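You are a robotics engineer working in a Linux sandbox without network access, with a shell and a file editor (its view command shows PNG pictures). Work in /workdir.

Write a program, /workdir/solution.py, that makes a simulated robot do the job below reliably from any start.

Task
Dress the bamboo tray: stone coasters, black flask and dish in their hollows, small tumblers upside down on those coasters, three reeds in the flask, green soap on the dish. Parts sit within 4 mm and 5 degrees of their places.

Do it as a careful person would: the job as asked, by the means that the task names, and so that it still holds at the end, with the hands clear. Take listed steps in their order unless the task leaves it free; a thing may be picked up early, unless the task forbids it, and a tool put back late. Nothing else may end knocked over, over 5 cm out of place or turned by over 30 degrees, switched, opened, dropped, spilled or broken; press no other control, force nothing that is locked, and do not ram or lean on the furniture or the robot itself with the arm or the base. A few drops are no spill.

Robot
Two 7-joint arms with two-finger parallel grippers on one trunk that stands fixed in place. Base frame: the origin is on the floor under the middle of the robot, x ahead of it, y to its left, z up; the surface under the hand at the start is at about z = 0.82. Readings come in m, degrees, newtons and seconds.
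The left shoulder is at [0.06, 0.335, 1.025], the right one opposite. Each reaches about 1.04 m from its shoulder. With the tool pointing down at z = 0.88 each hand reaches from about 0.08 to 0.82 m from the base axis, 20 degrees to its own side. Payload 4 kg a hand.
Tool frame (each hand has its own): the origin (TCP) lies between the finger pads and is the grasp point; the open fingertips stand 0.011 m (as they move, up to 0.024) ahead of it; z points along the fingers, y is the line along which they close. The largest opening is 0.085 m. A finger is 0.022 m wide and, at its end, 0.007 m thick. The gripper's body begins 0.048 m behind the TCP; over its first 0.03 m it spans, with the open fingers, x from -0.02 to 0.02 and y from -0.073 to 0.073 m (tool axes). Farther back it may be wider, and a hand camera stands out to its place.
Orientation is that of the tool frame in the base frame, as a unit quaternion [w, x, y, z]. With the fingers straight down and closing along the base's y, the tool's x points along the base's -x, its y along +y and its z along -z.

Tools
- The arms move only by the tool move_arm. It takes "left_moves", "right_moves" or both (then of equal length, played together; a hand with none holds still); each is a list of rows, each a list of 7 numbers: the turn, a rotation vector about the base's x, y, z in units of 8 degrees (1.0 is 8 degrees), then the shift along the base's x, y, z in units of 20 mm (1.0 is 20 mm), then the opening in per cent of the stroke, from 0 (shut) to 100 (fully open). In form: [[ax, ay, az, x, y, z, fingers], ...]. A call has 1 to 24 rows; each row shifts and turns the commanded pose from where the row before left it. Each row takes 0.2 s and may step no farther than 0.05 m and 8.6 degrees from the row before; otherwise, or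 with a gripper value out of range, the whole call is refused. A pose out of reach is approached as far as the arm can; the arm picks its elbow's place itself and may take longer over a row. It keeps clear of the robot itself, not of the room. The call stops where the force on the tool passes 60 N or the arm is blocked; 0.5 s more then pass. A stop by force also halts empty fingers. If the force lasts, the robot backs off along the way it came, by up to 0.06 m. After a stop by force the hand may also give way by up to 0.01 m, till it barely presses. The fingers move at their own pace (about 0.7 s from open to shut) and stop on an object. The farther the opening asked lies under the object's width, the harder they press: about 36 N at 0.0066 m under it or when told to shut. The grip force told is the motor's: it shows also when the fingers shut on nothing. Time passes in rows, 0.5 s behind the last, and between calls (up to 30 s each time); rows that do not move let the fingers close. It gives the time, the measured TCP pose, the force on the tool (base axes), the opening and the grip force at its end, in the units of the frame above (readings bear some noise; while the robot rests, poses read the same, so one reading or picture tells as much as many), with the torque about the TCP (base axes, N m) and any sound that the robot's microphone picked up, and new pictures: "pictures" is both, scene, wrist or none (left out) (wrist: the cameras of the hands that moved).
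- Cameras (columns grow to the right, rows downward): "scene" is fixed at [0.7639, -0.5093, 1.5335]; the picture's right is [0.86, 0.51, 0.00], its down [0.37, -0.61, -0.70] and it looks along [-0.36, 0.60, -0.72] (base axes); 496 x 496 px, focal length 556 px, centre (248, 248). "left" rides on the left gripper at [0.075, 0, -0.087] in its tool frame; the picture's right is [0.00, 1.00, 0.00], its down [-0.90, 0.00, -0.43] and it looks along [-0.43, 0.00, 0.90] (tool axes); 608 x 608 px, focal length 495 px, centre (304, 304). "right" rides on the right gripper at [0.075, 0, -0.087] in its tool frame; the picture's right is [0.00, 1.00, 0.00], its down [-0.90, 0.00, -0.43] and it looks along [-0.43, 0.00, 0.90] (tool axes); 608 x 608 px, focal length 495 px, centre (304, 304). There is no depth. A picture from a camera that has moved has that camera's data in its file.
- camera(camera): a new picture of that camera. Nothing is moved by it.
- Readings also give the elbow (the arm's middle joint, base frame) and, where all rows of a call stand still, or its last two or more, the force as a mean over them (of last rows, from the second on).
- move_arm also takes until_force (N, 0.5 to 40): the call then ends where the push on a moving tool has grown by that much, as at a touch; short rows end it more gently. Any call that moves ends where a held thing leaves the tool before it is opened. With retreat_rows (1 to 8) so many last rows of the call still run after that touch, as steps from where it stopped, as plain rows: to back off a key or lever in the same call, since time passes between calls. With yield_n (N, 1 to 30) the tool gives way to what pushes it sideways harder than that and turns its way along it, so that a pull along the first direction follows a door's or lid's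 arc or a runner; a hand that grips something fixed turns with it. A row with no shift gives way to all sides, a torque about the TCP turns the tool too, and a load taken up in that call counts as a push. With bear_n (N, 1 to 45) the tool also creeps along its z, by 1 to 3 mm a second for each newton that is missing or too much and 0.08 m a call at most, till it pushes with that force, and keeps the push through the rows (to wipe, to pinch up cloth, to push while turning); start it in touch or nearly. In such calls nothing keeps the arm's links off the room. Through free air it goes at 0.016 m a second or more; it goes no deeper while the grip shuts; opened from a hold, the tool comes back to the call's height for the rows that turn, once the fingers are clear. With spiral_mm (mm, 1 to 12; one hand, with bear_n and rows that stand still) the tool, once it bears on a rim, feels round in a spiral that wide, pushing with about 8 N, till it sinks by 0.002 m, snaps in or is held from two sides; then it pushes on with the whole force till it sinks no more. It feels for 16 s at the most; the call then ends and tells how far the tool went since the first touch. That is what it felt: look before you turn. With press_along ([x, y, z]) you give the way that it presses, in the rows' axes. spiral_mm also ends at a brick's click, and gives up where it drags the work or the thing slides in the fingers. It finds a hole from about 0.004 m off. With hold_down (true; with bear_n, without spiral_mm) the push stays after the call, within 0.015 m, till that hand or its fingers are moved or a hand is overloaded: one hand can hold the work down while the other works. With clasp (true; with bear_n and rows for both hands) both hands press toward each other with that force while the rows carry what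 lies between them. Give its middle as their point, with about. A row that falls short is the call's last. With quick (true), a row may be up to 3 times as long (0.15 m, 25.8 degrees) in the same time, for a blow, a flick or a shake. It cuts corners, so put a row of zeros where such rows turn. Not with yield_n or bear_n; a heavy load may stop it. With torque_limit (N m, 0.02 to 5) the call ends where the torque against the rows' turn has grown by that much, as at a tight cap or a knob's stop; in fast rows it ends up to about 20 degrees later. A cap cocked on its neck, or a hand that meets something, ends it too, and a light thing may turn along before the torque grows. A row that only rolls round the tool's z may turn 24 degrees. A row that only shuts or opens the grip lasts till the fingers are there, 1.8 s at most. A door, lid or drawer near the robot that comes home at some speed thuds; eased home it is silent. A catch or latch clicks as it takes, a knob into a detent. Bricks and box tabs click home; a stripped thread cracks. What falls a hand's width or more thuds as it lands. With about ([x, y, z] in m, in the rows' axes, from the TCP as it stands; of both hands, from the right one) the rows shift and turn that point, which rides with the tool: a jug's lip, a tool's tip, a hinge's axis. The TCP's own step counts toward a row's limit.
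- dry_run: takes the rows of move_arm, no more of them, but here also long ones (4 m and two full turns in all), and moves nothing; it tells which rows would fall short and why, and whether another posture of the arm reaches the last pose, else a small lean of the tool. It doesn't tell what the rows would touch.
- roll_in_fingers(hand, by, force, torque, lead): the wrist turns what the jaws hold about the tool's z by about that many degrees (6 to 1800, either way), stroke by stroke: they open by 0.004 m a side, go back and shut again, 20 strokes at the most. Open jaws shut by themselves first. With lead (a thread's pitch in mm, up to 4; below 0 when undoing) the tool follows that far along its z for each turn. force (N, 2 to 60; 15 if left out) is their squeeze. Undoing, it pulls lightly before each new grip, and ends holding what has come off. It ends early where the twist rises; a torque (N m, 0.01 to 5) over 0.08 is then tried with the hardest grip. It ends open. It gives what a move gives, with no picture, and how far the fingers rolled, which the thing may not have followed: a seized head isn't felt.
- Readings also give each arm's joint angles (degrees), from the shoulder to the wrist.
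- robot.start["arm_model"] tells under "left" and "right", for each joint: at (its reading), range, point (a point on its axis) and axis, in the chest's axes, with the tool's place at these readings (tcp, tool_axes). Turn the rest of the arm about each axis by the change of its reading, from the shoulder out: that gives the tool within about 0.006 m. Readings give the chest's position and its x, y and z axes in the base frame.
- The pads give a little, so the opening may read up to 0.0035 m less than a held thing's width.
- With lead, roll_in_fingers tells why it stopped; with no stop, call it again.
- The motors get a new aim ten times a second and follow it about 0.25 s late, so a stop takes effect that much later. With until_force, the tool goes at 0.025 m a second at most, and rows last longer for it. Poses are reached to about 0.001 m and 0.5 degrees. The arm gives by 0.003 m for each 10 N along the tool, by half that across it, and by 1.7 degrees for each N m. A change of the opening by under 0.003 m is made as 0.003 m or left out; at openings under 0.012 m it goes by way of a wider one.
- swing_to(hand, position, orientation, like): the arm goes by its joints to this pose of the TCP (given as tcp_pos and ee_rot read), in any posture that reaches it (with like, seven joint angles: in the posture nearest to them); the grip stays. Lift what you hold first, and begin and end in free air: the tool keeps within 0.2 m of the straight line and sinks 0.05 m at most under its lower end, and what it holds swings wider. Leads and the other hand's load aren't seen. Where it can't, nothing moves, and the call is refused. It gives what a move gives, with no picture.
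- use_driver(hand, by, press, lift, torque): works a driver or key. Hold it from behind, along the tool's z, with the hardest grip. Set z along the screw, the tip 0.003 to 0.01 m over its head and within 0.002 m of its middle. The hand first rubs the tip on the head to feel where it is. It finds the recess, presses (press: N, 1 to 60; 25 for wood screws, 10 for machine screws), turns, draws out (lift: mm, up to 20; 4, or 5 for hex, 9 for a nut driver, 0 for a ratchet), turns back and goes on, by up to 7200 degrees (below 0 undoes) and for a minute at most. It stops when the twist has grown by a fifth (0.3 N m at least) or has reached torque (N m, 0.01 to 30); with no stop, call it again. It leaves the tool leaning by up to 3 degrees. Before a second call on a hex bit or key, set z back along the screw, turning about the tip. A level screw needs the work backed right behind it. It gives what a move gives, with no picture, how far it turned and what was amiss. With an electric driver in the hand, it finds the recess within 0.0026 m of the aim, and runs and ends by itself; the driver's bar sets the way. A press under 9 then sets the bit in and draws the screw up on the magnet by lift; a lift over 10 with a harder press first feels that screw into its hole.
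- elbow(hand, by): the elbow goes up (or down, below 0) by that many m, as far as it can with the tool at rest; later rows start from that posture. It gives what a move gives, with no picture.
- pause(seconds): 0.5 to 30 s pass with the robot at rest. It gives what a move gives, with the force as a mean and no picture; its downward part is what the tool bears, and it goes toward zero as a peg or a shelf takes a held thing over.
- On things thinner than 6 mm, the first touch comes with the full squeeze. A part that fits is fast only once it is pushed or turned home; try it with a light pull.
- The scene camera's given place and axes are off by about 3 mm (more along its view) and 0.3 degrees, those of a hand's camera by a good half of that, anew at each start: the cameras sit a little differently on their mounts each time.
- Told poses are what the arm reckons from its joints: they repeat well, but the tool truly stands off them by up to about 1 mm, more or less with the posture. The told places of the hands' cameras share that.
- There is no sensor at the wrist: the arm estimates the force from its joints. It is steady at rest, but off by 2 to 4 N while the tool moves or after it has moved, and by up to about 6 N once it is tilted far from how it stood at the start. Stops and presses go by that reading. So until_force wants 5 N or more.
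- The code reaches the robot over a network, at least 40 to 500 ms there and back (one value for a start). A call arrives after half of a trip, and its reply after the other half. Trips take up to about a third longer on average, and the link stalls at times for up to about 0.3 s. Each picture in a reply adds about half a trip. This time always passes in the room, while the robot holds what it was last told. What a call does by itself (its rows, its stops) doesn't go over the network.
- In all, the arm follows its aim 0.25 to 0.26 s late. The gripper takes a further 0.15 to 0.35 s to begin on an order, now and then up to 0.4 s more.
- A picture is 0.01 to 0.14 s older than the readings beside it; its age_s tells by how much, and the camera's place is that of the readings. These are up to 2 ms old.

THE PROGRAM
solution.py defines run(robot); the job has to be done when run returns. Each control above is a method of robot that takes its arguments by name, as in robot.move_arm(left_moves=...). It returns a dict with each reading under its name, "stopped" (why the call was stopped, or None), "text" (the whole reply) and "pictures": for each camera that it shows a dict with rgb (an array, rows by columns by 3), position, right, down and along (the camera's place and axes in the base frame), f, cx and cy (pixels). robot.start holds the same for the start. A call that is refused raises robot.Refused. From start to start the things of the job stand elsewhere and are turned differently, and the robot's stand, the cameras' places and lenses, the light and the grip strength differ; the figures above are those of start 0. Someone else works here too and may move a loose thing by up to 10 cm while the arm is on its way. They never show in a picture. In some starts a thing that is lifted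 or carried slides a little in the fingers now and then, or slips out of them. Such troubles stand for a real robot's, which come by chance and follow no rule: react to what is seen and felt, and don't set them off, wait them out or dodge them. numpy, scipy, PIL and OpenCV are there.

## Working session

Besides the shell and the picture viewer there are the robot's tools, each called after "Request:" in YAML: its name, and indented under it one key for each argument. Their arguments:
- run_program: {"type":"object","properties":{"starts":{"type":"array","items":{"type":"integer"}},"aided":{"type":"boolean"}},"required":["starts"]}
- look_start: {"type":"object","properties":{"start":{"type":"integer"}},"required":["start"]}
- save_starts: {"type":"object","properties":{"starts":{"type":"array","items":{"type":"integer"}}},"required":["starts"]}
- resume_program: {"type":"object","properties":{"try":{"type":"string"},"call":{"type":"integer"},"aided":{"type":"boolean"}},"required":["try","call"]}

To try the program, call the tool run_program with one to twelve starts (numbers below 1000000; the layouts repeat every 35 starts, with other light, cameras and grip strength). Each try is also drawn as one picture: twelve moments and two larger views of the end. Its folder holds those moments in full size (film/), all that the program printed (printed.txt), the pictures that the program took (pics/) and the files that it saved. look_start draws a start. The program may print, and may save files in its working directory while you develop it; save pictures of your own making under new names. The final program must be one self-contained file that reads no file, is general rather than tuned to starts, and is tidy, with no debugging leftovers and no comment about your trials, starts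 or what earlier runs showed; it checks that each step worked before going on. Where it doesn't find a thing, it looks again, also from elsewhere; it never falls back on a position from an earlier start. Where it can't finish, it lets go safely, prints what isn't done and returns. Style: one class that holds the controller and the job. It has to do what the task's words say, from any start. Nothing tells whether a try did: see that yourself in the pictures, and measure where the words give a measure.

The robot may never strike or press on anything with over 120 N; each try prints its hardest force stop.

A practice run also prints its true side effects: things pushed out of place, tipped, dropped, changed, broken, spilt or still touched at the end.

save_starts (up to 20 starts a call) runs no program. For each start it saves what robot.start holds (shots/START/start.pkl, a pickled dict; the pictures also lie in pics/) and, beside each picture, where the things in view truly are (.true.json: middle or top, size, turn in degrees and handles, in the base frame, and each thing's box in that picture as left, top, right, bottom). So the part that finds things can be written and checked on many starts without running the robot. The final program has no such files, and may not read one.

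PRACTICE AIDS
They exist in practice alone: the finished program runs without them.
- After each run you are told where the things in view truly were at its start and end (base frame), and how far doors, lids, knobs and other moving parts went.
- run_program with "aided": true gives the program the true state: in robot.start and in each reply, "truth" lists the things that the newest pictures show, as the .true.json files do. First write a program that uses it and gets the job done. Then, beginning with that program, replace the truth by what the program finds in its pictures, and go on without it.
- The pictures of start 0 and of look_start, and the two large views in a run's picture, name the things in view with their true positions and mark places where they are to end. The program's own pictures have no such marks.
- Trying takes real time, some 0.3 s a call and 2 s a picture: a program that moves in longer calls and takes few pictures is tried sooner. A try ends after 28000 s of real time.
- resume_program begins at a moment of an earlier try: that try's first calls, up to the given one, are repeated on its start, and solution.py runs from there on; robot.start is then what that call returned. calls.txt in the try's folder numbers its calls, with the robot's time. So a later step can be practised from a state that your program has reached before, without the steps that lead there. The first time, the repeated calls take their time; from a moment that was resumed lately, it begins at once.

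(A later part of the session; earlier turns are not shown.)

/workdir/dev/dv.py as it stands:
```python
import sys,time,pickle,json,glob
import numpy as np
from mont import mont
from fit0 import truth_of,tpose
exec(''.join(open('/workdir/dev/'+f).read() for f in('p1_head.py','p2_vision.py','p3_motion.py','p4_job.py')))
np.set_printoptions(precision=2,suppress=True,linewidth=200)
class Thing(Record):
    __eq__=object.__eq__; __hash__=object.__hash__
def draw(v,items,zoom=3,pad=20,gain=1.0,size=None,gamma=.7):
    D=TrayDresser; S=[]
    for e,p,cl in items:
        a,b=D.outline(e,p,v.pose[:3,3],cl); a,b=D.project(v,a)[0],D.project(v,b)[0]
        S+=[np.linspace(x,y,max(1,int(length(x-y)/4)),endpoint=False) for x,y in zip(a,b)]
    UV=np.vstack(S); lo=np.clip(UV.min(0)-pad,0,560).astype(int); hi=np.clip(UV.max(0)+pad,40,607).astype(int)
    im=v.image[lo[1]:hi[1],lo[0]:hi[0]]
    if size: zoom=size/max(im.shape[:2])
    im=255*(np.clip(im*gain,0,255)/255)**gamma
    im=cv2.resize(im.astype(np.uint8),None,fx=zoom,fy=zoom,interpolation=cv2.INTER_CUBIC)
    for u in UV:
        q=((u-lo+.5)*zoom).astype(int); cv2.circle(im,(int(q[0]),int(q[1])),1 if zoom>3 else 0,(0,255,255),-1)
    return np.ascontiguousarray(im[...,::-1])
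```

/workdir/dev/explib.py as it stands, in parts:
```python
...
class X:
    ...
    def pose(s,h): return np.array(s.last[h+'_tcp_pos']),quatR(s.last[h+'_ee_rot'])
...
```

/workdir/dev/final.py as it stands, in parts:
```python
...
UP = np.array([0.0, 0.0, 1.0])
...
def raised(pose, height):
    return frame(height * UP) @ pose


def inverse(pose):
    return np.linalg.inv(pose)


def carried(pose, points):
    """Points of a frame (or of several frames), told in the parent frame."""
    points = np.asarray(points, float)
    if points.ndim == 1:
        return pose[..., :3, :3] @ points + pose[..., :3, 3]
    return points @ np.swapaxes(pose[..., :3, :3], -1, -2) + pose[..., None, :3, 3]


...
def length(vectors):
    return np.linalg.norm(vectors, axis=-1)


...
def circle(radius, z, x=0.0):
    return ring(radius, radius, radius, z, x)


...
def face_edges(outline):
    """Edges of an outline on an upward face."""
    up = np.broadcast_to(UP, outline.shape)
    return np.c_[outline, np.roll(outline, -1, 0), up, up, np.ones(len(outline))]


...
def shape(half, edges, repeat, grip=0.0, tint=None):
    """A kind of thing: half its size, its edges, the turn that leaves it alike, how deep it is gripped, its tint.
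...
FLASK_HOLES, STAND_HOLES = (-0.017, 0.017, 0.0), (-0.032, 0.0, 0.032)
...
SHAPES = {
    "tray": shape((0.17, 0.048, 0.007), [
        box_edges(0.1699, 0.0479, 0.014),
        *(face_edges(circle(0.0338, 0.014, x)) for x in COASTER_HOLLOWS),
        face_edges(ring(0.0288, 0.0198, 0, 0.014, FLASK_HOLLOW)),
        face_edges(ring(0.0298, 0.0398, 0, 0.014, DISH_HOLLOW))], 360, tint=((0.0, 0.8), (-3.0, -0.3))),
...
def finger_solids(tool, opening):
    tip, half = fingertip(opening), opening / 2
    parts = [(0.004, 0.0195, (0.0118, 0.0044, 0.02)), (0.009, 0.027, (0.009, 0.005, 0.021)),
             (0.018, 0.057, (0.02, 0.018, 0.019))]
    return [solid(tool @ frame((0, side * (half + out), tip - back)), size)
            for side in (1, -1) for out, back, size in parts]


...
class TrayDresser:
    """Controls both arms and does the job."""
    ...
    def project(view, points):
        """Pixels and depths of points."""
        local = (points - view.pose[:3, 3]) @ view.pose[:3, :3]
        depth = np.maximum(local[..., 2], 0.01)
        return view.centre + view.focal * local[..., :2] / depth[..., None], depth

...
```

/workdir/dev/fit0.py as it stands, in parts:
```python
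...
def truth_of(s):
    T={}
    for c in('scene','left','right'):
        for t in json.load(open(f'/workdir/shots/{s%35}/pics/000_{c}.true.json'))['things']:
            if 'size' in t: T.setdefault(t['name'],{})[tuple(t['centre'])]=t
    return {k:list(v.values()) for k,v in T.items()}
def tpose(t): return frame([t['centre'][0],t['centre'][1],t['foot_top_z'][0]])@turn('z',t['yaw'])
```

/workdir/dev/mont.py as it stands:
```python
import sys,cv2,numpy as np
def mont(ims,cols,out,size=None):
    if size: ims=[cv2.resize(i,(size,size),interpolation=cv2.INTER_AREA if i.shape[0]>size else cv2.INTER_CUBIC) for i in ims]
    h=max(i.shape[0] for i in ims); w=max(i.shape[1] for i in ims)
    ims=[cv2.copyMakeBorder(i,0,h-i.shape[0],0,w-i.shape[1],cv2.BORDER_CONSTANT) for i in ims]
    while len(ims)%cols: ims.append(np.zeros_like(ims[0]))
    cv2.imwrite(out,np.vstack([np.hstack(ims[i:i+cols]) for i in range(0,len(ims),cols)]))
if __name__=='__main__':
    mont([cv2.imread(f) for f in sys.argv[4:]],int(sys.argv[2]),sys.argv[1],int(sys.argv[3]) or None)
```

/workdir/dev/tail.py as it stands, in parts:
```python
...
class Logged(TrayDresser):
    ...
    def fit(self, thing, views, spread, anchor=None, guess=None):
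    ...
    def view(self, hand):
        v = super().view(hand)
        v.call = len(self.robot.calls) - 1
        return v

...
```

```bash
cd /workdir/runs/009_start0; cut -c1-190 dev.log | head -120; ls pics | head -8
```

```text
 19  45.0 search tray True [632.7  66.8 820. ] tilt 0 true-err [-0.3  0.8 -0. ] tilt 0
 19  45.0 search stand True [ 517.4 -115.5  820. ] tilt 0 true-err [ 0.4  1.5 -0. ] tilt 0
 19  45.0 search coaster True [515.3 135.5 820. ] tilt 0 true-err [0.3 1.5 0.5] tilt 0
 19  45.0 search coaster True [437.1 253.  820. ] tilt 0 true-err [1.1 2.  0.5] tilt 0
 19  45.0 search flask True [502.9  24.5 820. ] tilt 0 true-err [-0.1  1.5 -0. ] tilt 0
 19  45.0 search dish True [422.5 -82.3 820. ] tilt 0 true-err [0.5 0.7 0.5] tilt 0
 19  45.0 search soap True [ 500.1 -258.   820. ] tilt 0 true-err [1.1 1.  0.5] tilt 0
 19  45.0 search tumbler True [558.8 299.5 820. ] tilt 0 true-err [0.8 1.5 0. ] tilt 0
 19  45.0 search tumbler True [393.8  47.1 820. ] tilt 0 true-err [-0.2  1.1 -0. ] tilt 0
 19  45.0 plan coaster left cost 0.1 w 64 at [515.3 135.5 820. ] az -75 lean 18 
 19  45.0 pick left coaster
 22  78.8    fit coaster 0.93 [ 0.  -1.7  0.2] [ 0.  -0.  -0.1] tilt 0.0 true-err [ 0.3 -0.2  0.7] tilt 0
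 24  81.2    fit coaster 0.07 [-2.8 -2.1 -0.1] [-0.   0.  -0.1] tilt 0.0 true-err [90.5 16.7  0.6] tilt 0
 25  82.8 find_again coaster left
 26  84.9    fingers left 85.3 -> 0.0853 0.1 [0.3, 0.3, 0.4]
 30  91.7 search coaster True [422.5 116.  820. ] tilt 0 true-err [0.5 1.  0.5] tilt 0
 30  91.7 pick -> False
 30  91.7 plan coaster left cost 0.2 w 64 at [422.5 116.  820. ] az -90 lean 18 
 30  91.7 pick left coaster
 32  97.1    fit coaster 0.95 [-0.3 -1.9  0.3] [ 0.  -0.  -0.1] tilt 0.0 true-err [ 0.3 -0.9  0.8] tilt 0
 34  99.6    fit coaster 0.82 [-0.2  0.1 -0.2] [-0.  -0.  -0.4] tilt 0.0 true-err [ 0.  -0.8  0.6] tilt 0
 37 104.7    fingers left 52.0 -> 0.0629 34.4 [-0.6, -0.8, 1.5]
 38 106.9 put left 
 40 110.7    fit coaster* 0.77 [ 0.1 -0.1  0.1] [0.3 1.4 0.1] tilt 1.4 true-err [-0.2  0.1  0.2] tilt 0
 40 110.7    fit tray 0.69 [ 0.2 -1.7  0.2] [-0.  -0.  -0.1] tilt 0.0 true-err [-0.1 -0.9  0.2] tilt 0
 42 113.2    fit coaster* 0.79 [ 0.1  0.  -0. ] [0.1 0.3 0.1] tilt 0.6 true-err [-0.2 -0.2 -0.1] tilt 1
 42 113.2    fit tray 0.67 [-0.6 -0.  -0.3] [ 0.  -0.  -0.1] tilt 0.0 true-err [-0.6 -0.9 -0. ] tilt 0
 44 114.5    STOP stopped in row 11 (left hand): the force on the tool changed by as much as was asked; the commanded pose now l [[-0.3, -0.4, 1.1]]
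 44 117.4    move left False miss [0.2 0.1 4.3] [ 0.1 -0.1  0.2] q [ 4.2 40.4 -6.6 87.3 -9.  39.8 43.1] model [ -8.8  40.6  -0.   87.5 -15.8  40.1  48.1]
 45 119.5    fingers left 72.0 -> 0.072 0.1 [0.3, -0.5, 1.2]
 47 122.2    fit coaster 0.78 [0.2 0.1 0. ] [ 0.   0.  -0.1] tilt 0.0 true-err [-0.4 -0.9 -0.5] tilt 0
 47 122.2 plan coaster right cost 0.1 w 64 at [437.1 253.  820. ] az 45 lean 18 
 47 122.2 pick right coaster
 51 136.6    fit coaster 0.95 [-1.  -0.9 -0.5] [-0.   0.   0.1] tilt 0.0 true-err [ 0.1  1.2 -0. ] tilt 0
 53 139.0    fit coaster 0.78 [ 0.1 -0.2  0. ] [ 0. -0.  0.] tilt 0.0 true-err [0.2 1.  0. ] tilt 0
 56 144.1    fingers right 52.0 -> 0.0636 35.9 [-0.7, 1.1, 0.2]
 57 146.4 put right 
 59 150.1    fit coaster* 0.76 [-1.3 -0.3  1.2] [-0.7  0.7 -0.2] tilt 1.0 true-err [-0.2  0.3 -1.1] tilt 0
 59 150.1    fit tray 0.84 [ 0.6  1.3 -0.5] [ 0.  -0.   0.3] tilt 0.0 true-err [ 0.   0.3 -0.5] tilt 0
 60 150.1    STOP stopped in row 3 (right hand): the held thing left the tool; the commanded pose is now the measured one [[0.0, 0.9, -1.1]]
 60 151.4    move right False miss [ 0.  -0.4  4.9] [ 0.1 -0.3 -0.1] q [ 19.2  59.8 -44.7  56.5  42.4  59.1 -13.6] model [36.3 53.7  0.  56.5  3.9 52.7 -9.9]
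 60 151.4 put -> False
 60 151.4 find_again coaster right
 61 153.7    fingers right 85.3 -> 0.0853 0.1 [-0.3, 2.0, 0.0]
 65 160.0 search coaster True [770.  -88.5 820. ] tilt 0 true-err [ 136.  -196.5  -10.5] tilt 0
 65 160.0 plan coaster right cost 6.1 w 64 at [770.  -88.5 820. ] az 15 lean 25 
 65 160.0 pick right coaster
 67 165.2    fit coaster 0.27 [ 2.4 -2.2 -0.3] [0.  0.  0.1] tilt 0.0 true-err [ 138.4 -198.7  -10.8] tilt 0
 68 166.7 find_again coaster right
 69 168.8    fingers right 85.3 -> 0.0853 0.0 [-0.9, 0.9, 0.8]
 73 174.3 search coaster True [762.7   6.5 820. ] tilt 0 true-err [ 128.7 -101.5  -10.5] tilt 0
 73 174.3 pick -> False
 73 174.3 plan coaster right cost 6.2 w 64 at [762.7   6.5 820. ] az 30 lean 25 
 73 174.3 pick right coaster
 75 179.4    fit coaster 0.26 [3.1 2.9 0.1] [-0.  0. -0.] tilt 0.0 true-err [131.8 -98.6 -10.4] tilt 0
 76 181.0 find_again coaster right
 77 183.0    fingers right 85.3 -> 0.0853 0.0 [-0.9, 0.9, 0.5]
 81 188.8 search coaster True [805.4 140.2 820. ] tilt 0 true-err [171.4  32.2 -10.5] tilt 0
 81 188.8 pick -> False
 81 188.8 plan coaster left cost 8.0 w 64 at [805.4 140.2 820. ] az 15 lean 40 
 81 188.8 pick left coaster
 86 204.4    fit coaster 0.39 [-3.4  0.9  1.4] [ 0.   0.  -0.1] tilt 0.0 true-err [168.   33.1  -9.1] tilt 0
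 88 206.9    fit coaster 0.31 [-2.1 -0.5  0.7] [-0.   0.   0.1] tilt 0.0 true-err [165.8  32.6  -8.4] tilt 0
 91 212.0    fingers left 52.0 -> 0.0644 36.0 [1.8, 0.6, -0.2]
 92 214.3 put left 
 94 220.1    fit coaster* 0.49 [-0.8  0.7  8.9] [-0.2  1.  -0.1] tilt 1.2 true-err [ 3.4  3.5 82.4] tilt 0
 94 220.1    fit tray 0.55 [-1.2  0.2  0.9] [ 0.   0.  -0.1] tilt 0.0 true-err [-0.2  0.6  0.4] tilt 0
 96 222.6    fit coaster* 0.56 [-1.3 -0.6 -0.5] [ 0.1  3.3 -0. ] tilt 3.1 true-err [-2.   0.3 11.8] tilt 0
 96 222.6    fit tray 0.55 [ 0.2 -0.6  0.1] [ 0. -0. -0.] tilt 0.0 true-err [ 0.1 -0.   0.5] tilt 0
 98 224.0    STOP stopped in row 6 (left hand): the force on the tool changed by as much as was asked; the commanded pose now li [[-0.8, 0.5, -1.5]]
 98 226.0    move left False miss [-0.3  0.1 10.8] [ 0.2 -0.4 -0. ] q [ 51.   48.5  22.3  79.6  24.9  50.8 -96.2] model [ -39.2   48.6   -0.    78.4   43.5   57.2 -109.2]
 99 228.0    fingers left 72.0 -> 0.072 0.0 [-0.3, 1.1, 0.5]
101 230.7    fit coaster 0.83 [-1.5 -0.2  2.5] [-0.  0.  0.] tilt 0.0 true-err [-2.9 -0.3  2.4] tilt 0
101 230.7 plan flask right cost 0.0 w 54 at [502.9  24.5 820. ] az 21 lean 18 
101 230.7 pick right flask
105 244.7    fit flask 0.52 [-0.5 -0.7 -2.1] [ 0.  -0.   0.4] tilt 0.0 true-err [-0.5  0.8 -2.1] tilt 0
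107 246.9    fit flask 0.46 [-0.4 -0.4 -2. ] [ 0.  -0.  -0.2] tilt 0.0 true-err [-1.   0.4 -4.2] tilt 0
110 253.2    fingers right 42.0 -> 0.054 35.6 [0.4, 0.1, 0.8]
111 255.4 put right 
113 258.4    fit flask* 0.62 [-2.2 -0.5  6.1] [ 0.1  1.  -0.2] tilt 1.2 true-err [-1.1  1.9 -7.5] tilt 1
113 258.4    fit tray 0.72 [ 0.6  0.7 -1.2] [ 0.  -0.   0.2] tilt 0.0 true-err [ 0.7  0.6 -0.8] tilt 0
115 260.9    fit flask* 0.63 [ 1.6  0.4 -1.6] [-0.   2.7 -0. ] tilt 2.7 true-err [ 1.3  1.1 -5.7] tilt 0
115 260.9    fit tray 0.84 [ 0.1 -0.4  0.6] [-0.  0. -0.] tilt 0.0 true-err [ 0.7  0.2 -0.2] tilt 0
118 267.1    fingers right 62.0 -> 0.0616 0.2 [-1.0, 1.1, -0.2]
120 269.8    fit flask 0.53 [-0.1 -0.3 -1.3] [ 0.  -0.   0.2] tilt 0.0 true-err [ 0.2  0.9 -3.6] tilt 2
120 269.8 plan dish right cost 3.0 w 76 at [422.5 -82.3 820. ] az 99 lean 10 
120 269.8 pick right dish
121 275.0    move right True miss [-0.4 -0.2  0.2] [-0.   0.1 -0. ] q [-16.1  41.5 -73.   99.4  35.8  63.4  33.9] model [ 28.2  21.5   0.  100.5  11.5  55.2 -77.3]
122 275.8    fit dish 0.70 [ 0.   0.7 -0. ] [ 0.   0.  -0.1] tilt 0.0 true-err [0.5 1.4 0.5] tilt 0
123 277.4    move right True miss [ 0.1  0.8 -0.4] [-0.   0.1  0.1] q [-11.9  47.7 -65.2 106.1  44.6  52.1  28.3] model [ 28.2  29.1   0.  107.4  14.4  41.1 -81.4]
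124 278.3    fit dish 0.57 [-0.3 -0.1 -0.3] [ 0.   0.  -0.1] tilt 0.0 true-err [0.2 1.3 0.2] tilt 0
125 279.5    move right True miss [ 0.3 -0.5  0.1] [-0.2 -0.1 -0.3] q [-11.8  47.2 -64.9 106.4  44.7  51.9  27.7] model [ 28.2  29.1   0.  107.5  14.5  41.  -81.4]
126 281.4    move right True miss [-0.6  0.1 -0.8] [-0.3  0.1  0.3] q [-10.7  48.7 -62.9 107.5  46.6  49.6  27. ] model [ 28.2  31.    0.  108.5  15.4  38.2 -82.5]
127 283.4    fingers right 64.0 -> 0.076 35.9 [-0.2, 0.3, 1.2]
128 283.4    STOP stopped in row 7 (right hand): the held thing left the tool; the commanded pose is now the measured one [[-1.3, 0.1, -0.4]]
128 285.2    move right False miss [ -0.5  -0.4 -10.1] [-0.1 -0.3  0.1] q [-15.6  42.4 -72.3 100.8  37.3  61.6  32.9] model [ 28.2  21.8   0.  100.7  11.8  54.9 -77.5]
128 285.2 find_again dish right
129 287.4    fingers right 85.3 -> 0.0853 0.0 [-0.5, 0.6, -1.6]
130 292.6    move right True miss [-0.7  0.   0.7] [-0.  -0.2  0.1] q [ 10.4   6.8 -64.1 100.   35.1  71.9 -83.5] model [ 69.1   2.6   0.  100.7 -28.1  68.6  77.7]
133 296.1 search dish True [418.6 -77.8 820. ] tilt 0 true-err [-0.4  1.2  0.5] tilt 0
133 296.1 pick -> False
133 296.1 plan dish right cost 2.9 w 76 at [418.6 -77.8 820. ] az 106 lean 10 
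133 296.1 pick right dish
135 303.5    fit dish 0.68 [ 0.7 -0.  -0.3] [ 0.   0.  -0.2] tilt 0.0 true-err [0.3 1.2 0.2] tilt 0
137 306.0    fit dish 0.63 [-0.2  0.3 -0.3] [0. 0. 0.] tilt 0.0 true-err [ 0.1  1.5 -0.1] tilt 0
140 311.2    fingers right 64.0 -> 0.076 36.1 [0.4, 0.1, 1.0]
141 313.4 put right 
143 318.6    fit dish* 0.63 [ 0.9 -0.5 -1. ] [-0.2  0.7 -0.1] tilt 0.6 true-err [-0.1  1.8  0.8] tilt 0
143 318.6    fit tray 0.79 [ 0.1 -0.4 -0.5] [ 0. -0. -0.] tilt 0.0 true-err [ 0.8 -0.1 -0.8] tilt 0
145 321.1    fit dish* 0.56 [ 0.1 -0.1 -0.2] [-0.   0.7 -0.1] tilt 0.8 true-err [0.2 1.4 0.6] tilt 1
145 321.1    fit tray 0.79 [-0.3  0.7 -0. ] [0.  0.  0.1] tilt 0.0 true-err [ 0.5  0.6 -0.8] tilt 0
147 322.4    STOP stopped in row 10 (right hand): the force on the tool changed by as much as was asked; the commanded pose now  [[-2.3, -1.2, 1.7]]
147 325.1    move right False miss [ 0.2 -0.1  6.2] [ 0.  -0.2  0.1] q [ 14.9  52.2 -13.8  62.7   3.1  62.7  64.8] model [ 21.7  51.9   0.   62.8   9.1  62.5 -71.6]
148 327.1    fingers right 84.0 -> 0.084 0.2 [-2.3, -0.9, 1.1]
150 329.8    fit dish 0.63 [ 1.  -1.1  2.2] [-0.   0.  -0.1] tilt 0.0 true-err [0.4 0.4 0.9] tilt 0
150 329.8 plan tumbler left cost 0.9 w 56 at [558.8 299.5 820. ] az 30 lean 18 pass
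150 329.8 pick left tumbler
152 337.6    move right True miss [ 0.4 -0.6 -1.4] [ 0.1 -0.1 -0. ] q [-27.9  11.3  21.7  71.9  -5.3  82.6   3.6] model [-43.4  10.8  -0.   71.8  -0.4  82.4   1.6]
154 342.6    fit tumbler 0.56 [-0.8 -1.1  0.9] [-0.   0.  -0.1] tilt 0.0 true-err [0.1 0.4 0.9] tilt 0
156 344.6    fit tumbler 0.54 [-0.2 -0.1 -0.6] [-0.   0.   0.1] tilt 0.0 true-err [-0.1  0.3  0.2] tilt 0
000_left.json
000_left.png
000_right.json
000_right.png
000_scene.json
000_scene.png
006_left.json
006_left.png
```

View /workdir/runs/009_start0/film.png

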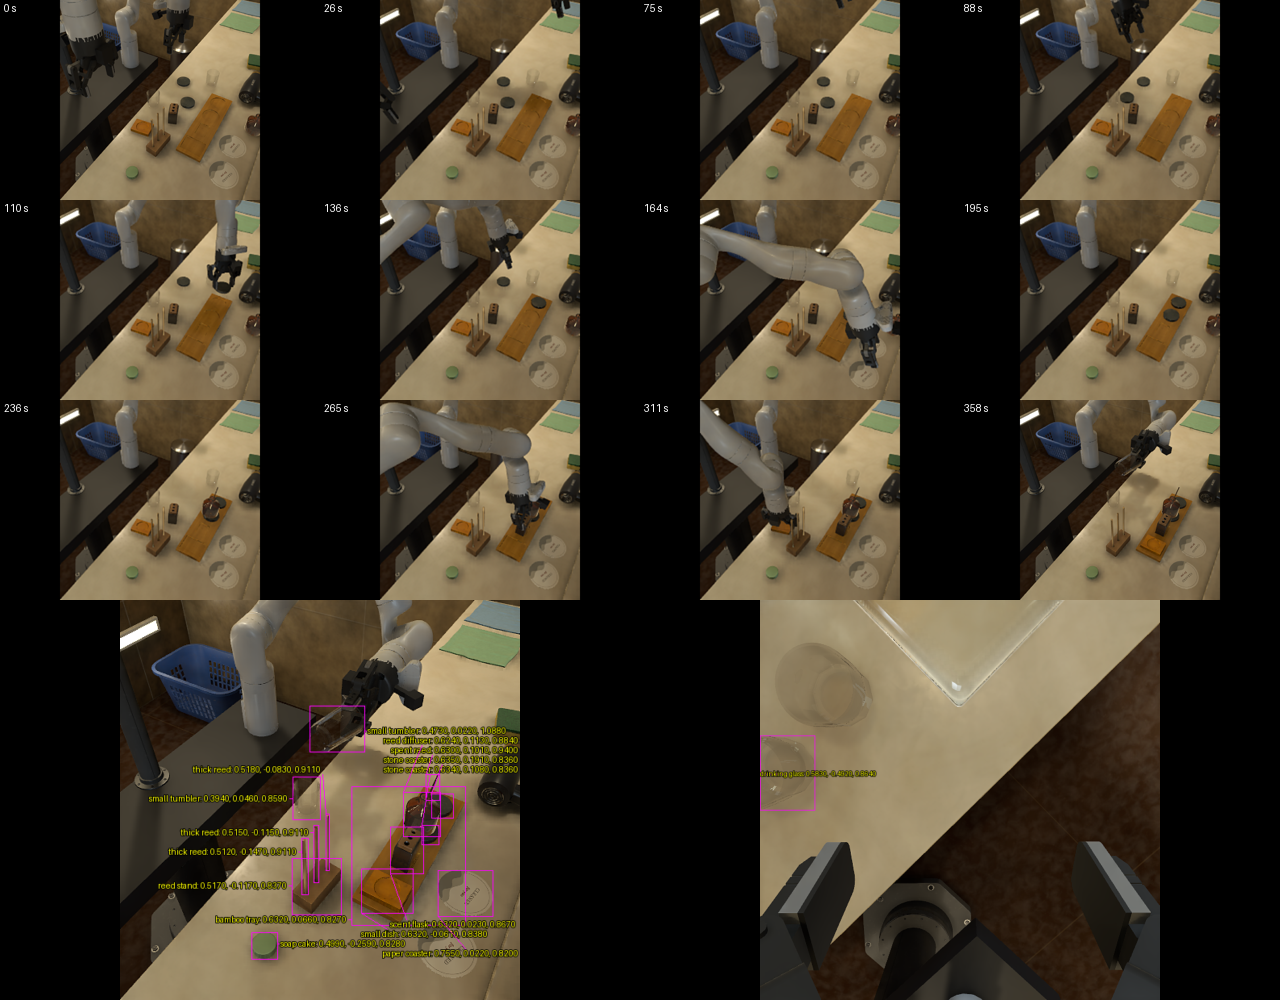

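```bash
cd /workdir/runs/009_start0; cut -c1-190 dev.log | sed -n 121,130p; cd /workdir/dev; cat >> dv.py <<'EOF'

def load(run):
    d=glob.glob(f'/workdir/runs/{run}*')[0] if '/' not in run else run
    L=Record(**pickle.load(open(d+'/log.pkl','rb'))); L.dir=d
    return L
def getview(L,call,hand,pose=None,blockers=None):
    r=dict(L.calls[call][2]); r['pictures']={hand:dict(r['pictures'][hand],rgb=cv2.imread(f'{L.dir}/pics/{call:03d}_{hand}.png')[...,::-1].copy())}
    D=TrayDresser(Record(start=r)); D.mounts=L.mounts; v=D.view(hand); v.call=call
    if blockers is not None: v.blockers=[Record(**b) for b in blockers]
    return v
def fitviews(L,f): return [getview(L,*a) for a in f['views']]
def showfits(L,pred,size=480,cols=4,which='pose',**kw):
    ims=[]
    for f in L.fits:
        if pred(f):
            v=getview(L,*f['views'][-1]); S=SHAPES[f['kind']]
            im=draw(v,[(S.edges,f[which],S.tint is None)],size=size,**kw)
            cv2.putText(im,'%d %s %.2f'%(f['call'],f['kind'],f['support']),(3,14),0,.5,(0,0,255),1); ims.append(im)
    return ims
def truths(L,call,kind):
    from_names={'tray': 'bamboo tray', 'stand': 'reed stand', 'coaster': 'stone coaster', 'flask': 'scent flask','dish': 'small dish', 'soap': 'soap cake', 'tumbler': 'small tumbler', 'reed': 'thick reed'}
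    return [t for t in L.calls[call][2].get('truth') or [] if t['name']==from_names[kind]]
EOF
python - <<'EOF'
from dv import *
L=load('009')
for c,k in((47,'coaster'),(120,'flask'),(150,'dish'),(150,'flask')): print([ (t['centre'],t.get('foot_top_z'),t.get('tilt')) for t in truths(L,c,k)])
print(L.calls[60][2]['text'][:900]); print(L.calls[61][2]['text'][:300])
ims=showfits(L,lambda f:f['kind']=='flask' and not f['guess'],gain=1.6,gamma=.6)
ims+=showfits(L,lambda f:f['kind']=='tumbler' and not f['guess'],gain=1.0)
mont(ims,4,'/tmp/a.png')
EOF
```

```text
159 350.7    fingers left 43.6 -> 0.0545 34.0 [-0.4, 0.8, 2.4]
160 353.0 pass_over left 
162 357.5    fit tumbler* 0.39 [-0.6  0.   0.7] [ 0.1 -0.5  0. ] tilt 89.6 true-err [-0.1 -1.   1.1] tilt 90
162 357.5 route -> None
162 357.5 pass_over -> False
162 357.5 put left 
162 357.5 route -> None
162 357.5 put -> False
162 357.5 Traceback (most recent call last):
  File "solution.py", line 1068, in run
[([0.436, 0.251, 0.825], [0.82, 0.831], 0), ([0.635, 0.192, 0.836], [0.831, 0.842], 0)]
[([0.632, 0.023, 0.867], [0.831, 0.902], 2)]
[([0.632, -0.061, 0.838], [0.831, 0.846], 0)]
[([0.632, 0.023, 0.867], [0.831, 0.902], 2)]
time: 151.4
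left_tcp_pos: [0.4003, 0.6595, 1.1804]
left_ee_rot: [-0.048, 0.917, 0.378, 0.119]
left_force: [-0.1, -0.1, -0.7]
left_moment: [-0.11, 0.07, 0.0]
left_gripper_width: 0.072
left_finger_force: 0.0
left_joint angles: [-24.9, 11.6, 25.6, 71.5, -6.3, 83.3, 4.5]
left_elbow: [0.1359, 0.3719, 1.4361]
right_tcp_pos: [0.634, 0.1076, 0.8745]
right_ee_rot: [-0.062, 0.916, 0.372, 0.14]
right_force: [0.0, 0.9, -1.1]
right_moment: [0.08, 0.0, 0.07]
right_gripper_width: 0.0519
right_finger_force: 0.0
right_joint angles: [19.2, 59.8, -44.7, 56.5, 42.4, 59.1, -13.6]
right_elbow: [0.4039, -0.218, 1.24]
right joints allow a turn about the tool's z of: [200.0, -200.0]
chest position: [0.0002, 0.0001, 1.0248]
chest axes: [[1.0, 0.0, -0.0001], [0.0, 1.0, 0.0], [0.0001, 0.0, 1.0]]
stopped in row 3 (right hand): the held thing left the tool; the commanded pose is now the measured one
time: 153.7
left_tcp_pos: [0.4, 0.6596, 1.1805]
left_ee_rot: [-0.048, 0.916, 0.379, 0.119]
left_force: [0.0, -0.1, -0.5]
left_mean force: [-0.17, -0.23, -0.53]
left_moment: [-0.05, 0.11, 0.01]
left_gripper_width: 0.072
left_finger_force: 0.2
left_joint angles: [-24.9, 11.6, 25.6, 71.5, -6.3, 83.3, 4[ WARN:0@0.384] global loadsave.cpp:275 findDecoder imread_('/workdir/runs/009_start0/pics/105_right.png'): can't open/read file: check file path/integrity
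Traceback (most recent call last):
  File "<stdin>", line 5, in <module>
  File "/workdir/dev/dv.py", line 37, in showfits
    v=getview(L,*f['views'][-1]); S=SHAPES[f['kind']]
  File "/workdir/dev/dv.py", line 28, in getview
    r=dict(L.calls[call][2]); r['pictures']={hand:dict(r['pictures'][hand],rgb=cv2.imread(f'{L.dir}/pics/{call:03d}_{hand}.png')[...,::-1].copy())}
                                                                               ~~~~~~~~~~~~~~~~~~~~~~~~~~~~~~~~~~~~~~~~~~~~~~~~~^^^^^^^^^^
TypeError: 'NoneType' object is not subscriptable
```

View /tmp/a.png

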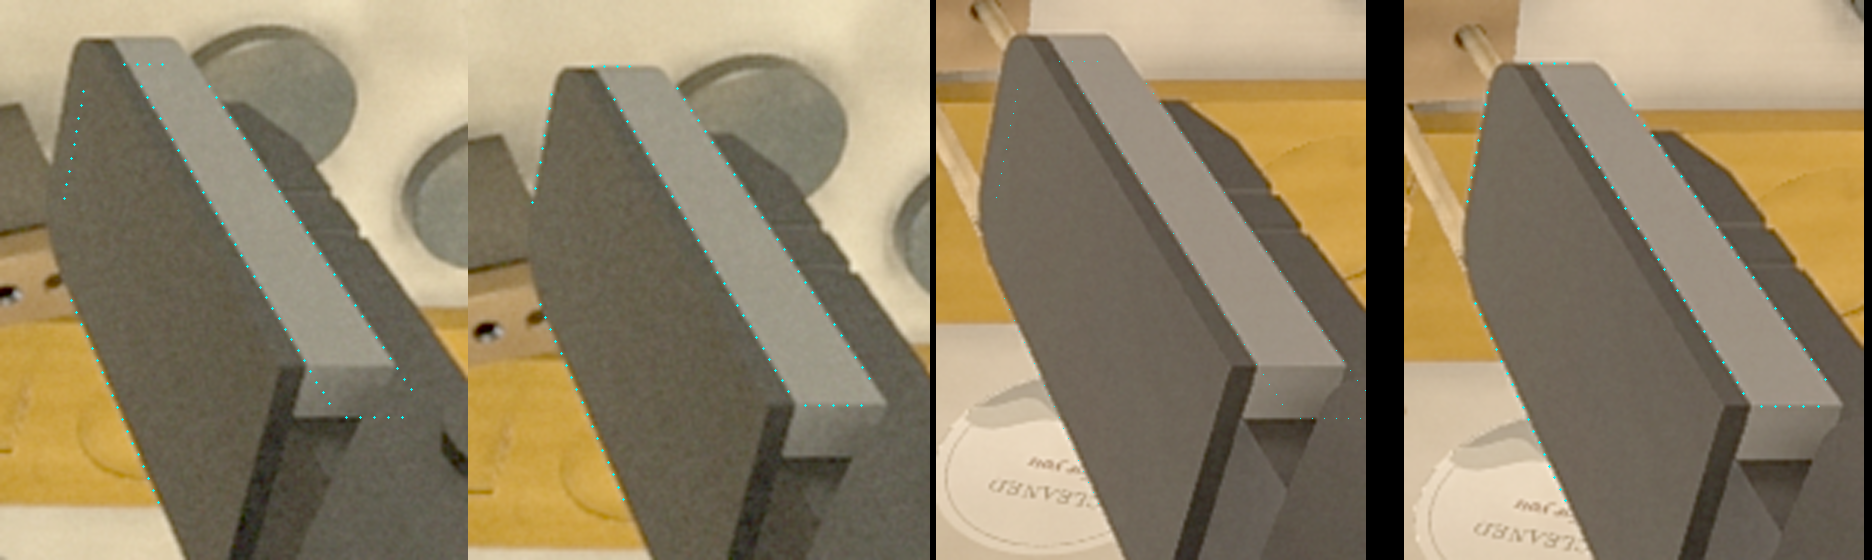

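```bash
cd /workdir/runs/009_start0; ls pics/*.png | xargs -n1 basename | tr '\n' ' '; echo; head -12 calls.txt | cut -c1-150; cd ../../dev; python -c "
from dv import *
L=load('009'); print([(i,list(c[2]['pictures'])) for i,c in enumerate(L.calls) if c[2]['pictures']][:40])"
```

```text
000_left.png 000_right.png 000_scene.png 006_left.png 008_left.png 011_left.png 013_left.png 017_right.png 019_right.png 022_right.png 024_right.png 028_left.png 031_left.png 036_left.png 038_left.png 041_left.png 043_left.png 051_left.png 053_left.png 059_left.png 065_right.png 067_right.png 074_right.png 079_right.png 081_right.png 084_right.png 088_right.png 091_right.png 093_right.png 098_right.png 100_right.png 106_left.png 109_left.png 116_left.png 118_left.png 123_left.png 128_right.png 130_right.png 137_right.png 139_right.png 145_right.png 147_right.png 149_right.png 157_right.png 160_right.png 162_right.png 164_right.png 171_right.png 173_right.png 179_right.png 183_left.png 185_left.png 192_left.png 
1 7.4 s swing_to
2 17.8 s swing_to
3 18.9 s move_arm
4 19.7 s move_arm
5 21.9 s move_arm
6 22.7 s move_arm
7 25.5 s move_arm
8 26.4 s move_arm
9 28.5 s move_arm
10 29.4 s move_arm
11 33.5 s swing_to
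12 34.5 s move_arm
[(0, ['scene', 'right', 'left']), (4, ['left']), (6, ['left']), (8, ['left']), (10, ['left']), (13, ['right']), (15, ['right']), (17, ['right']), (19, ['right']), (22, ['left']), (24, ['left']), (28, ['left']), (30, ['left']), (32, ['left']), (34, ['left']), (40, ['left']), (42, ['left']), (47, ['left']), (51, ['right']), (53, ['right']), (59, ['right']), (63, ['right']), (65, ['right']), (67, ['right']), (71, ['right']), (73, ['right']), (75, ['right']), (79, ['right']), (81, ['right']), (86, ['left']), (88, ['left']), (94, ['left']), (96, ['left']), (101, ['left']), (105, ['right']), (107, ['right']), (113, ['right']), (115, ['right']), (120, ['right']), (122, ['right'])]
```

```bash
cd /workdir/dev; python - <<'EOF'
s=open('dv.py').read()
s=s.replace("L.dir=d\n","L.dir=d\n    F=[f for f in sorted(glob.glob(d+'/pics/*.png')) if '/000_' not in f]; K=[(i,h) for i,c in enumerate(L.calls) if i for h in c[2]['pictures']]\n    L.files=dict(zip(K,F)); L.files.update({(0,h):f'{d}/pics/000_{h}.png' for h in('left','right','scene')})\n")
s=s.replace("cv2.imread(f'{L.dir}/pics/{call:03d}_{hand}.png')","cv2.imread(L.files[call,hand])")
open('dv.py','w').write(s)
EOF
python - <<'EOF'
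from dv import *
L=load('009')
ims=showfits(L,lambda f:f['kind']=='flask' and not f['guess'],gain=1.6,gamma=.6)
ims+=showfits(L,lambda f:f['kind']=='tumbler' and not f['guess'],gain=1.0)
mont(ims,4,'/tmp/a.png')
EOF
```

```text
(no output)
```

View /tmp/a.png

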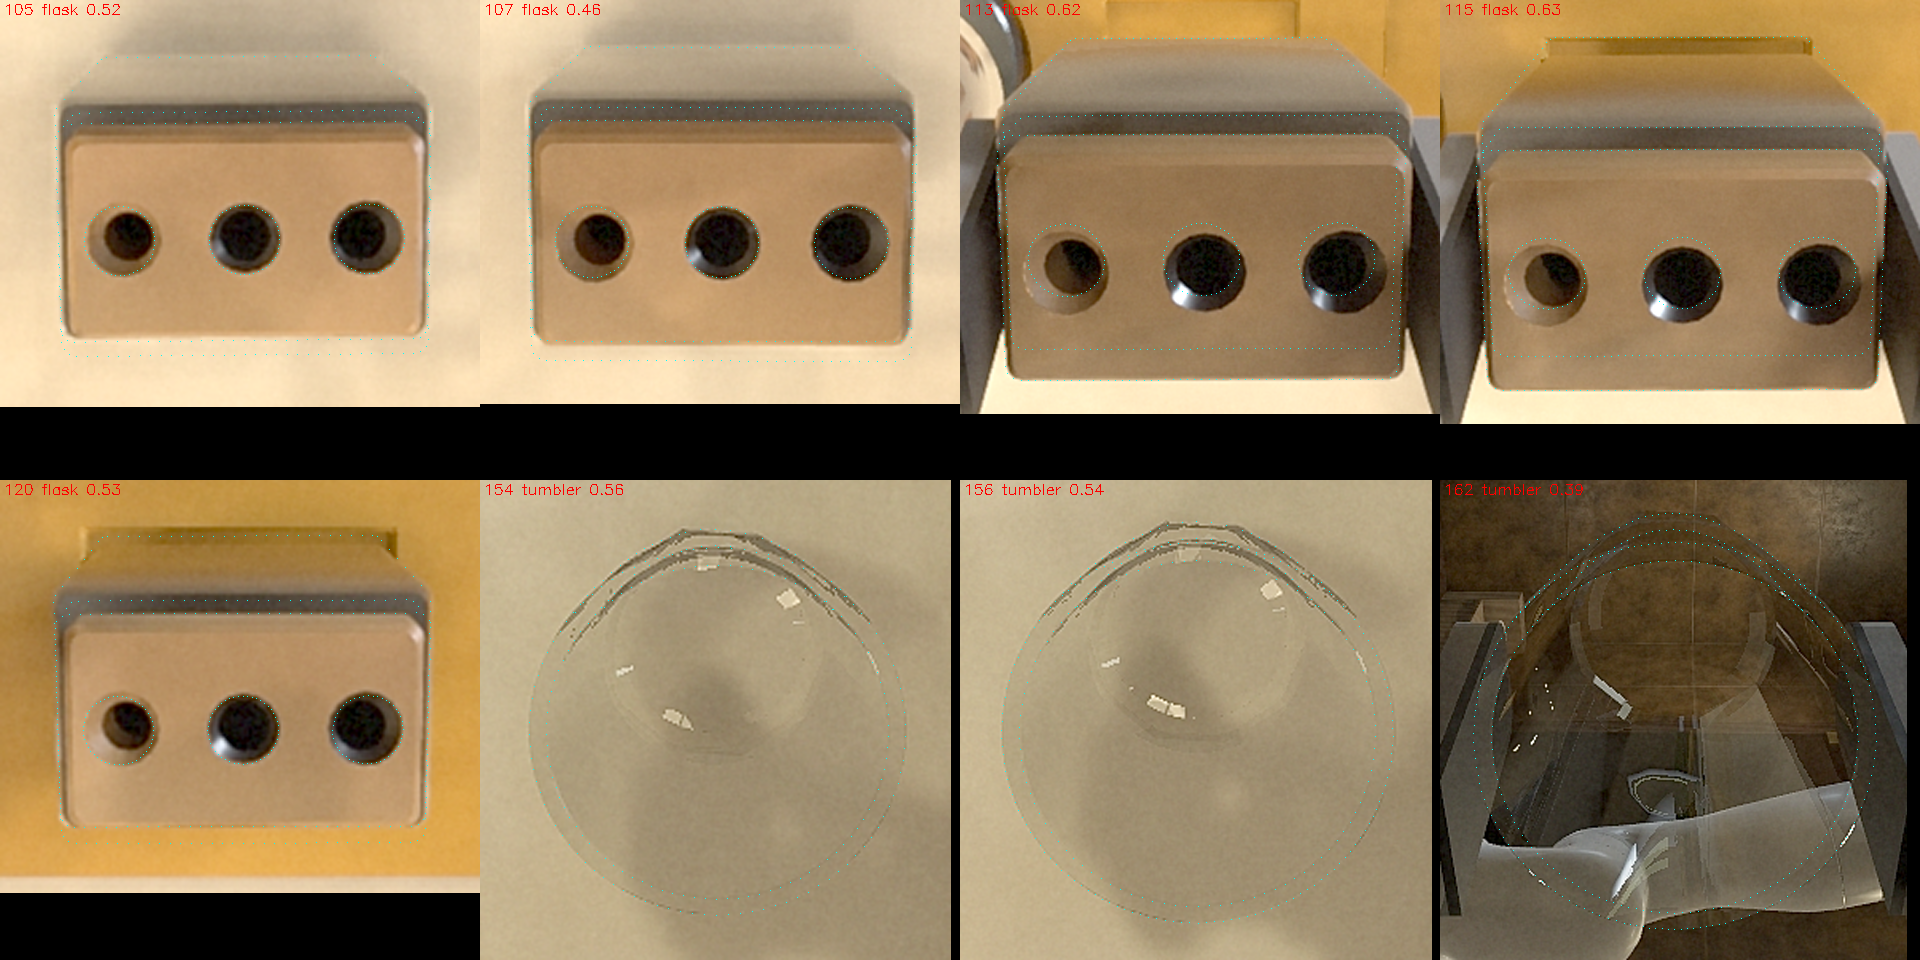

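```bash
cd /workdir/dev; cat >> dv.py <<'EOF'
def plane(v,pose,z,w,h,res,gain=1.,gamma=.6,grid=True,ax=(0,1)):
    a=(np.arange(int(w/res))+.5)*res-w/2; b=(np.arange(int(h/res))+.5)*res-h/2
    X=np.zeros((len(b),len(a),3))+z; X[...,ax[0]]+=a[None]; X[...,ax[1]]-=b[:,None]
    uv=TrayDresser.project(v,X@pose[:3,:3].T+pose[:3,3])[0].astype(np.float32); im=cv2.remap(v.image,uv,None,cv2.INTER_CUBIC)
    im=np.ascontiguousarray((255*(np.clip(im*gain,0,255)/255)**gamma).astype(np.uint8)[...,::-1])
    if grid:
        for x in np.arange(-200,200,1):
            for y in np.arange(-200,200,1):
                if abs(x)<w*500 and abs(y)<h*500 and (x%5==0 or y%5==0):
                    cv2.circle(im,(int((x/1000+w/2)/res),int((y/1000+h/2)/res)),1 if x%5==0 and y%5==0 else 0,(0,0,255) if x==0 or y==0 else (0,255,0),-1)
    return im
EOF
python - <<'EOF'
from dv import *
L=load('009'); ims=[]
for f in L.fits:
    if f['kind']=='flask' and f['call'] in(107,113,):
        v=fitviews(L,f)[-1]; P=f['pose'].copy()
        D=TrayDresser(Record(start=L.calls[0][2]))
        S=shape((0.027,0.018,0.035),[face_edges(circle(0.0049,0.07,x)) for x in FLASK_HOLES],180,tint=1)
        if f['call']==107: P[2,3]=.82; A=None; sp=(1,1,0,0,0,1)
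        else: P=raised(f['start'],.0041); sp=(1,1,0,0,0,1)
        th=Record(kind='flask',shape=S,pose=P,base=None); v.blockers=[]
        P,s=D.fit(th,[v],sp); print(s)
        ims.append(plane(v,P,.07*UP,.064,.046,.00007,gain=1.6))
mont(ims,2,'/tmp/a.png')
EOF
```

```text
0.4939742
0.41579413
```

View /tmp/a.png

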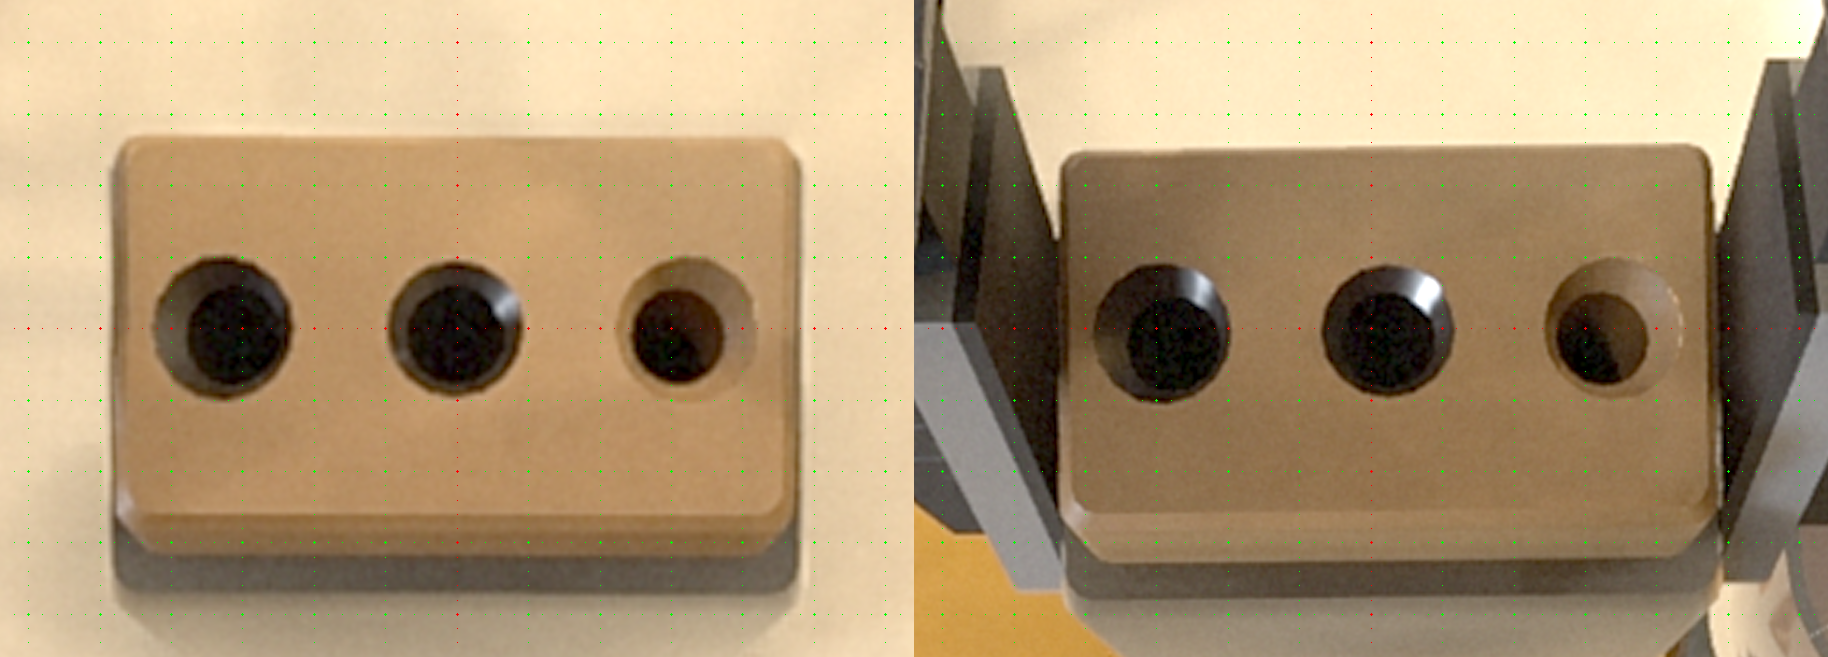

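```bash
cd /workdir/dev; cat > pf.py <<'EOF'
from dv import *
def conv(v):
    img=v.img; slope=ndimage.gaussian_filter(img,(1,1,0),order=(0,1,0))
    return Record(hand=v.hand,image=img,grain=np.median(length(slope))+.05,tool=v.tool,opening=v.width,pose=v.pose,focal=v.f,centre=v.c,blockers=finger_solids(v.tool,v.width),tag=v.tag)
D=TrayDresser(Record(start=pickle.load(open('/workdir/shots/0/start.pkl','rb'))))
def oldviews(name,height,near=True):
    out=[]
    for s,V in pickle.load(open('/tmp/all.pkl','rb')).items():
        for t in truth_of(s).get(name,[]):
            for v in V:
                T=tpose(t); uv,z=D.project(conv(v) if 0 else Record(pose=v.pose,centre=v.c,focal=v.f),T[:3,3]+[0,0,height])
                if 80<uv[0]<528 and 60<uv[1]<370 and (z<.27 or not near): out.append((s,conv(v),T))
    return out
EOF
python - <<'EOF'
from pf import *
W=oldviews('scent flask',.07); ims=[]
for s,v,T in W:
    best=[]
    for p in np.arange(.0156,.0176,.0002):
        S=shape((0.027,0.018,0.035),[face_edges(circle(0.0048,0.07,x)) for x in (-p,0,p)],180,tint=1)
        P,sup=D.fit(Record(kind='flask',shape=S,pose=T,base=None),[v],(1,1,0,0,0,1)); best.append((sup,p,P))
    sup,p,P=max(best,key=lambda a:a[0]); print(s,v.tag,v.hand,'%.2f %.1f'%(sup,p*1000),'dist %.3f'%D.project(v,P[:3,3]+.07*UP)[1])
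    if 'flask' in v.tag: ims.append(plane(v,P,.07*UP,.064,.046,.00014,gain=1.6))
mont(ims,4,'/tmp/a.png')
EOF
```

```text
2 hover small dish right 0.76 16.4 dist 0.270
2 hover scent flask right 0.79 16.6 dist 0.269
2 hover small tumbler right 0.82 16.4 dist 0.269
19 hover small tumbler left 0.88 16.4 dist 0.270
22 hover scent flask right 0.83 16.4 dist 0.269
34 hover small tumbler left 0.87 16.4 dist 0.267
34 hover small dish right 0.80 16.4 dist 0.270
34 hover scent flask right 0.85 16.4 dist 0.269
```

View /tmp/a.png

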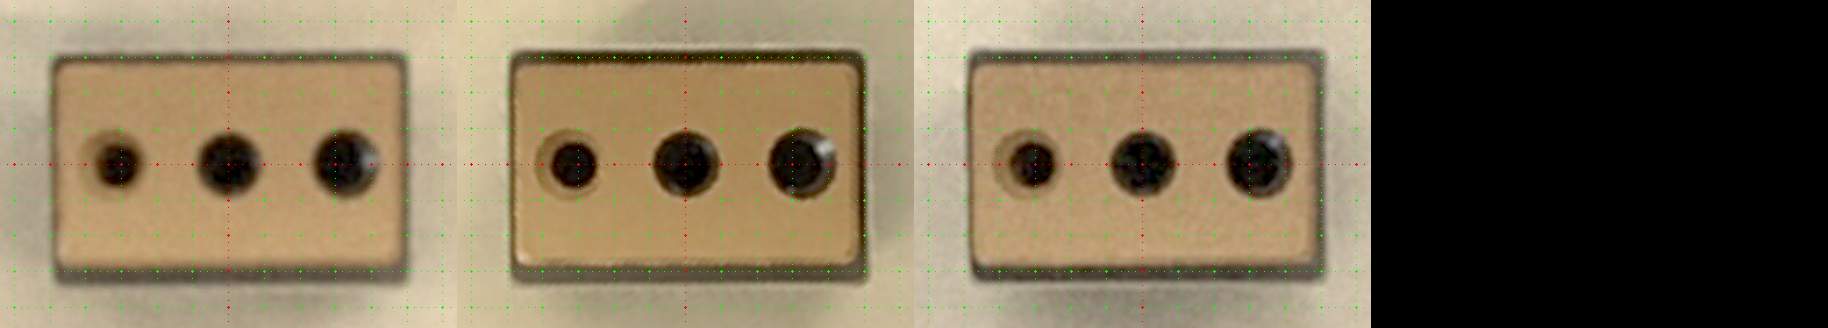

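```bash
cd /workdir/dev; python - <<'EOF'
from pf import *
L=load('009'); ims=[]
S=shape((0.027,0.018,0.035),[face_edges(circle(0.0048,0.07,x)) for x in (-.0164,0,.0164)],180,tint=1)
for f in L.fits:
    if f['kind']=='flask' and f['call'] in(105,107,115,120):
        v=fitviews(L,f)[-1]; P=f['pose'].copy(); v.blockers=[]
        P,s=D.fit(Record(kind='flask',shape=S,pose=raised(P,.003),base=None),[v],(2,2,3,0,0,1)); print(s,P[2,3],'eye',carried(inverse(P),v.pose[:3,3])*1000)
        ims.append(plane(v,P,.07*UP,.048,.014,.00005,gain=2.2,gamma=.5))
mont(ims,2,'/tmp/a.png')
EOF
```

```text
0.79674107 0.8201399026006135 eye [  2.15 -42.18 239.13]
0.7554739 0.8197453978964164 eye [  0.94 -40.79 207.44]
0.6859511 0.8492814231259513 eye [  0.03 -46.69 164.95]
0.79716086 0.8317781343522533 eye [  0.85 -46.91 235.47]
```

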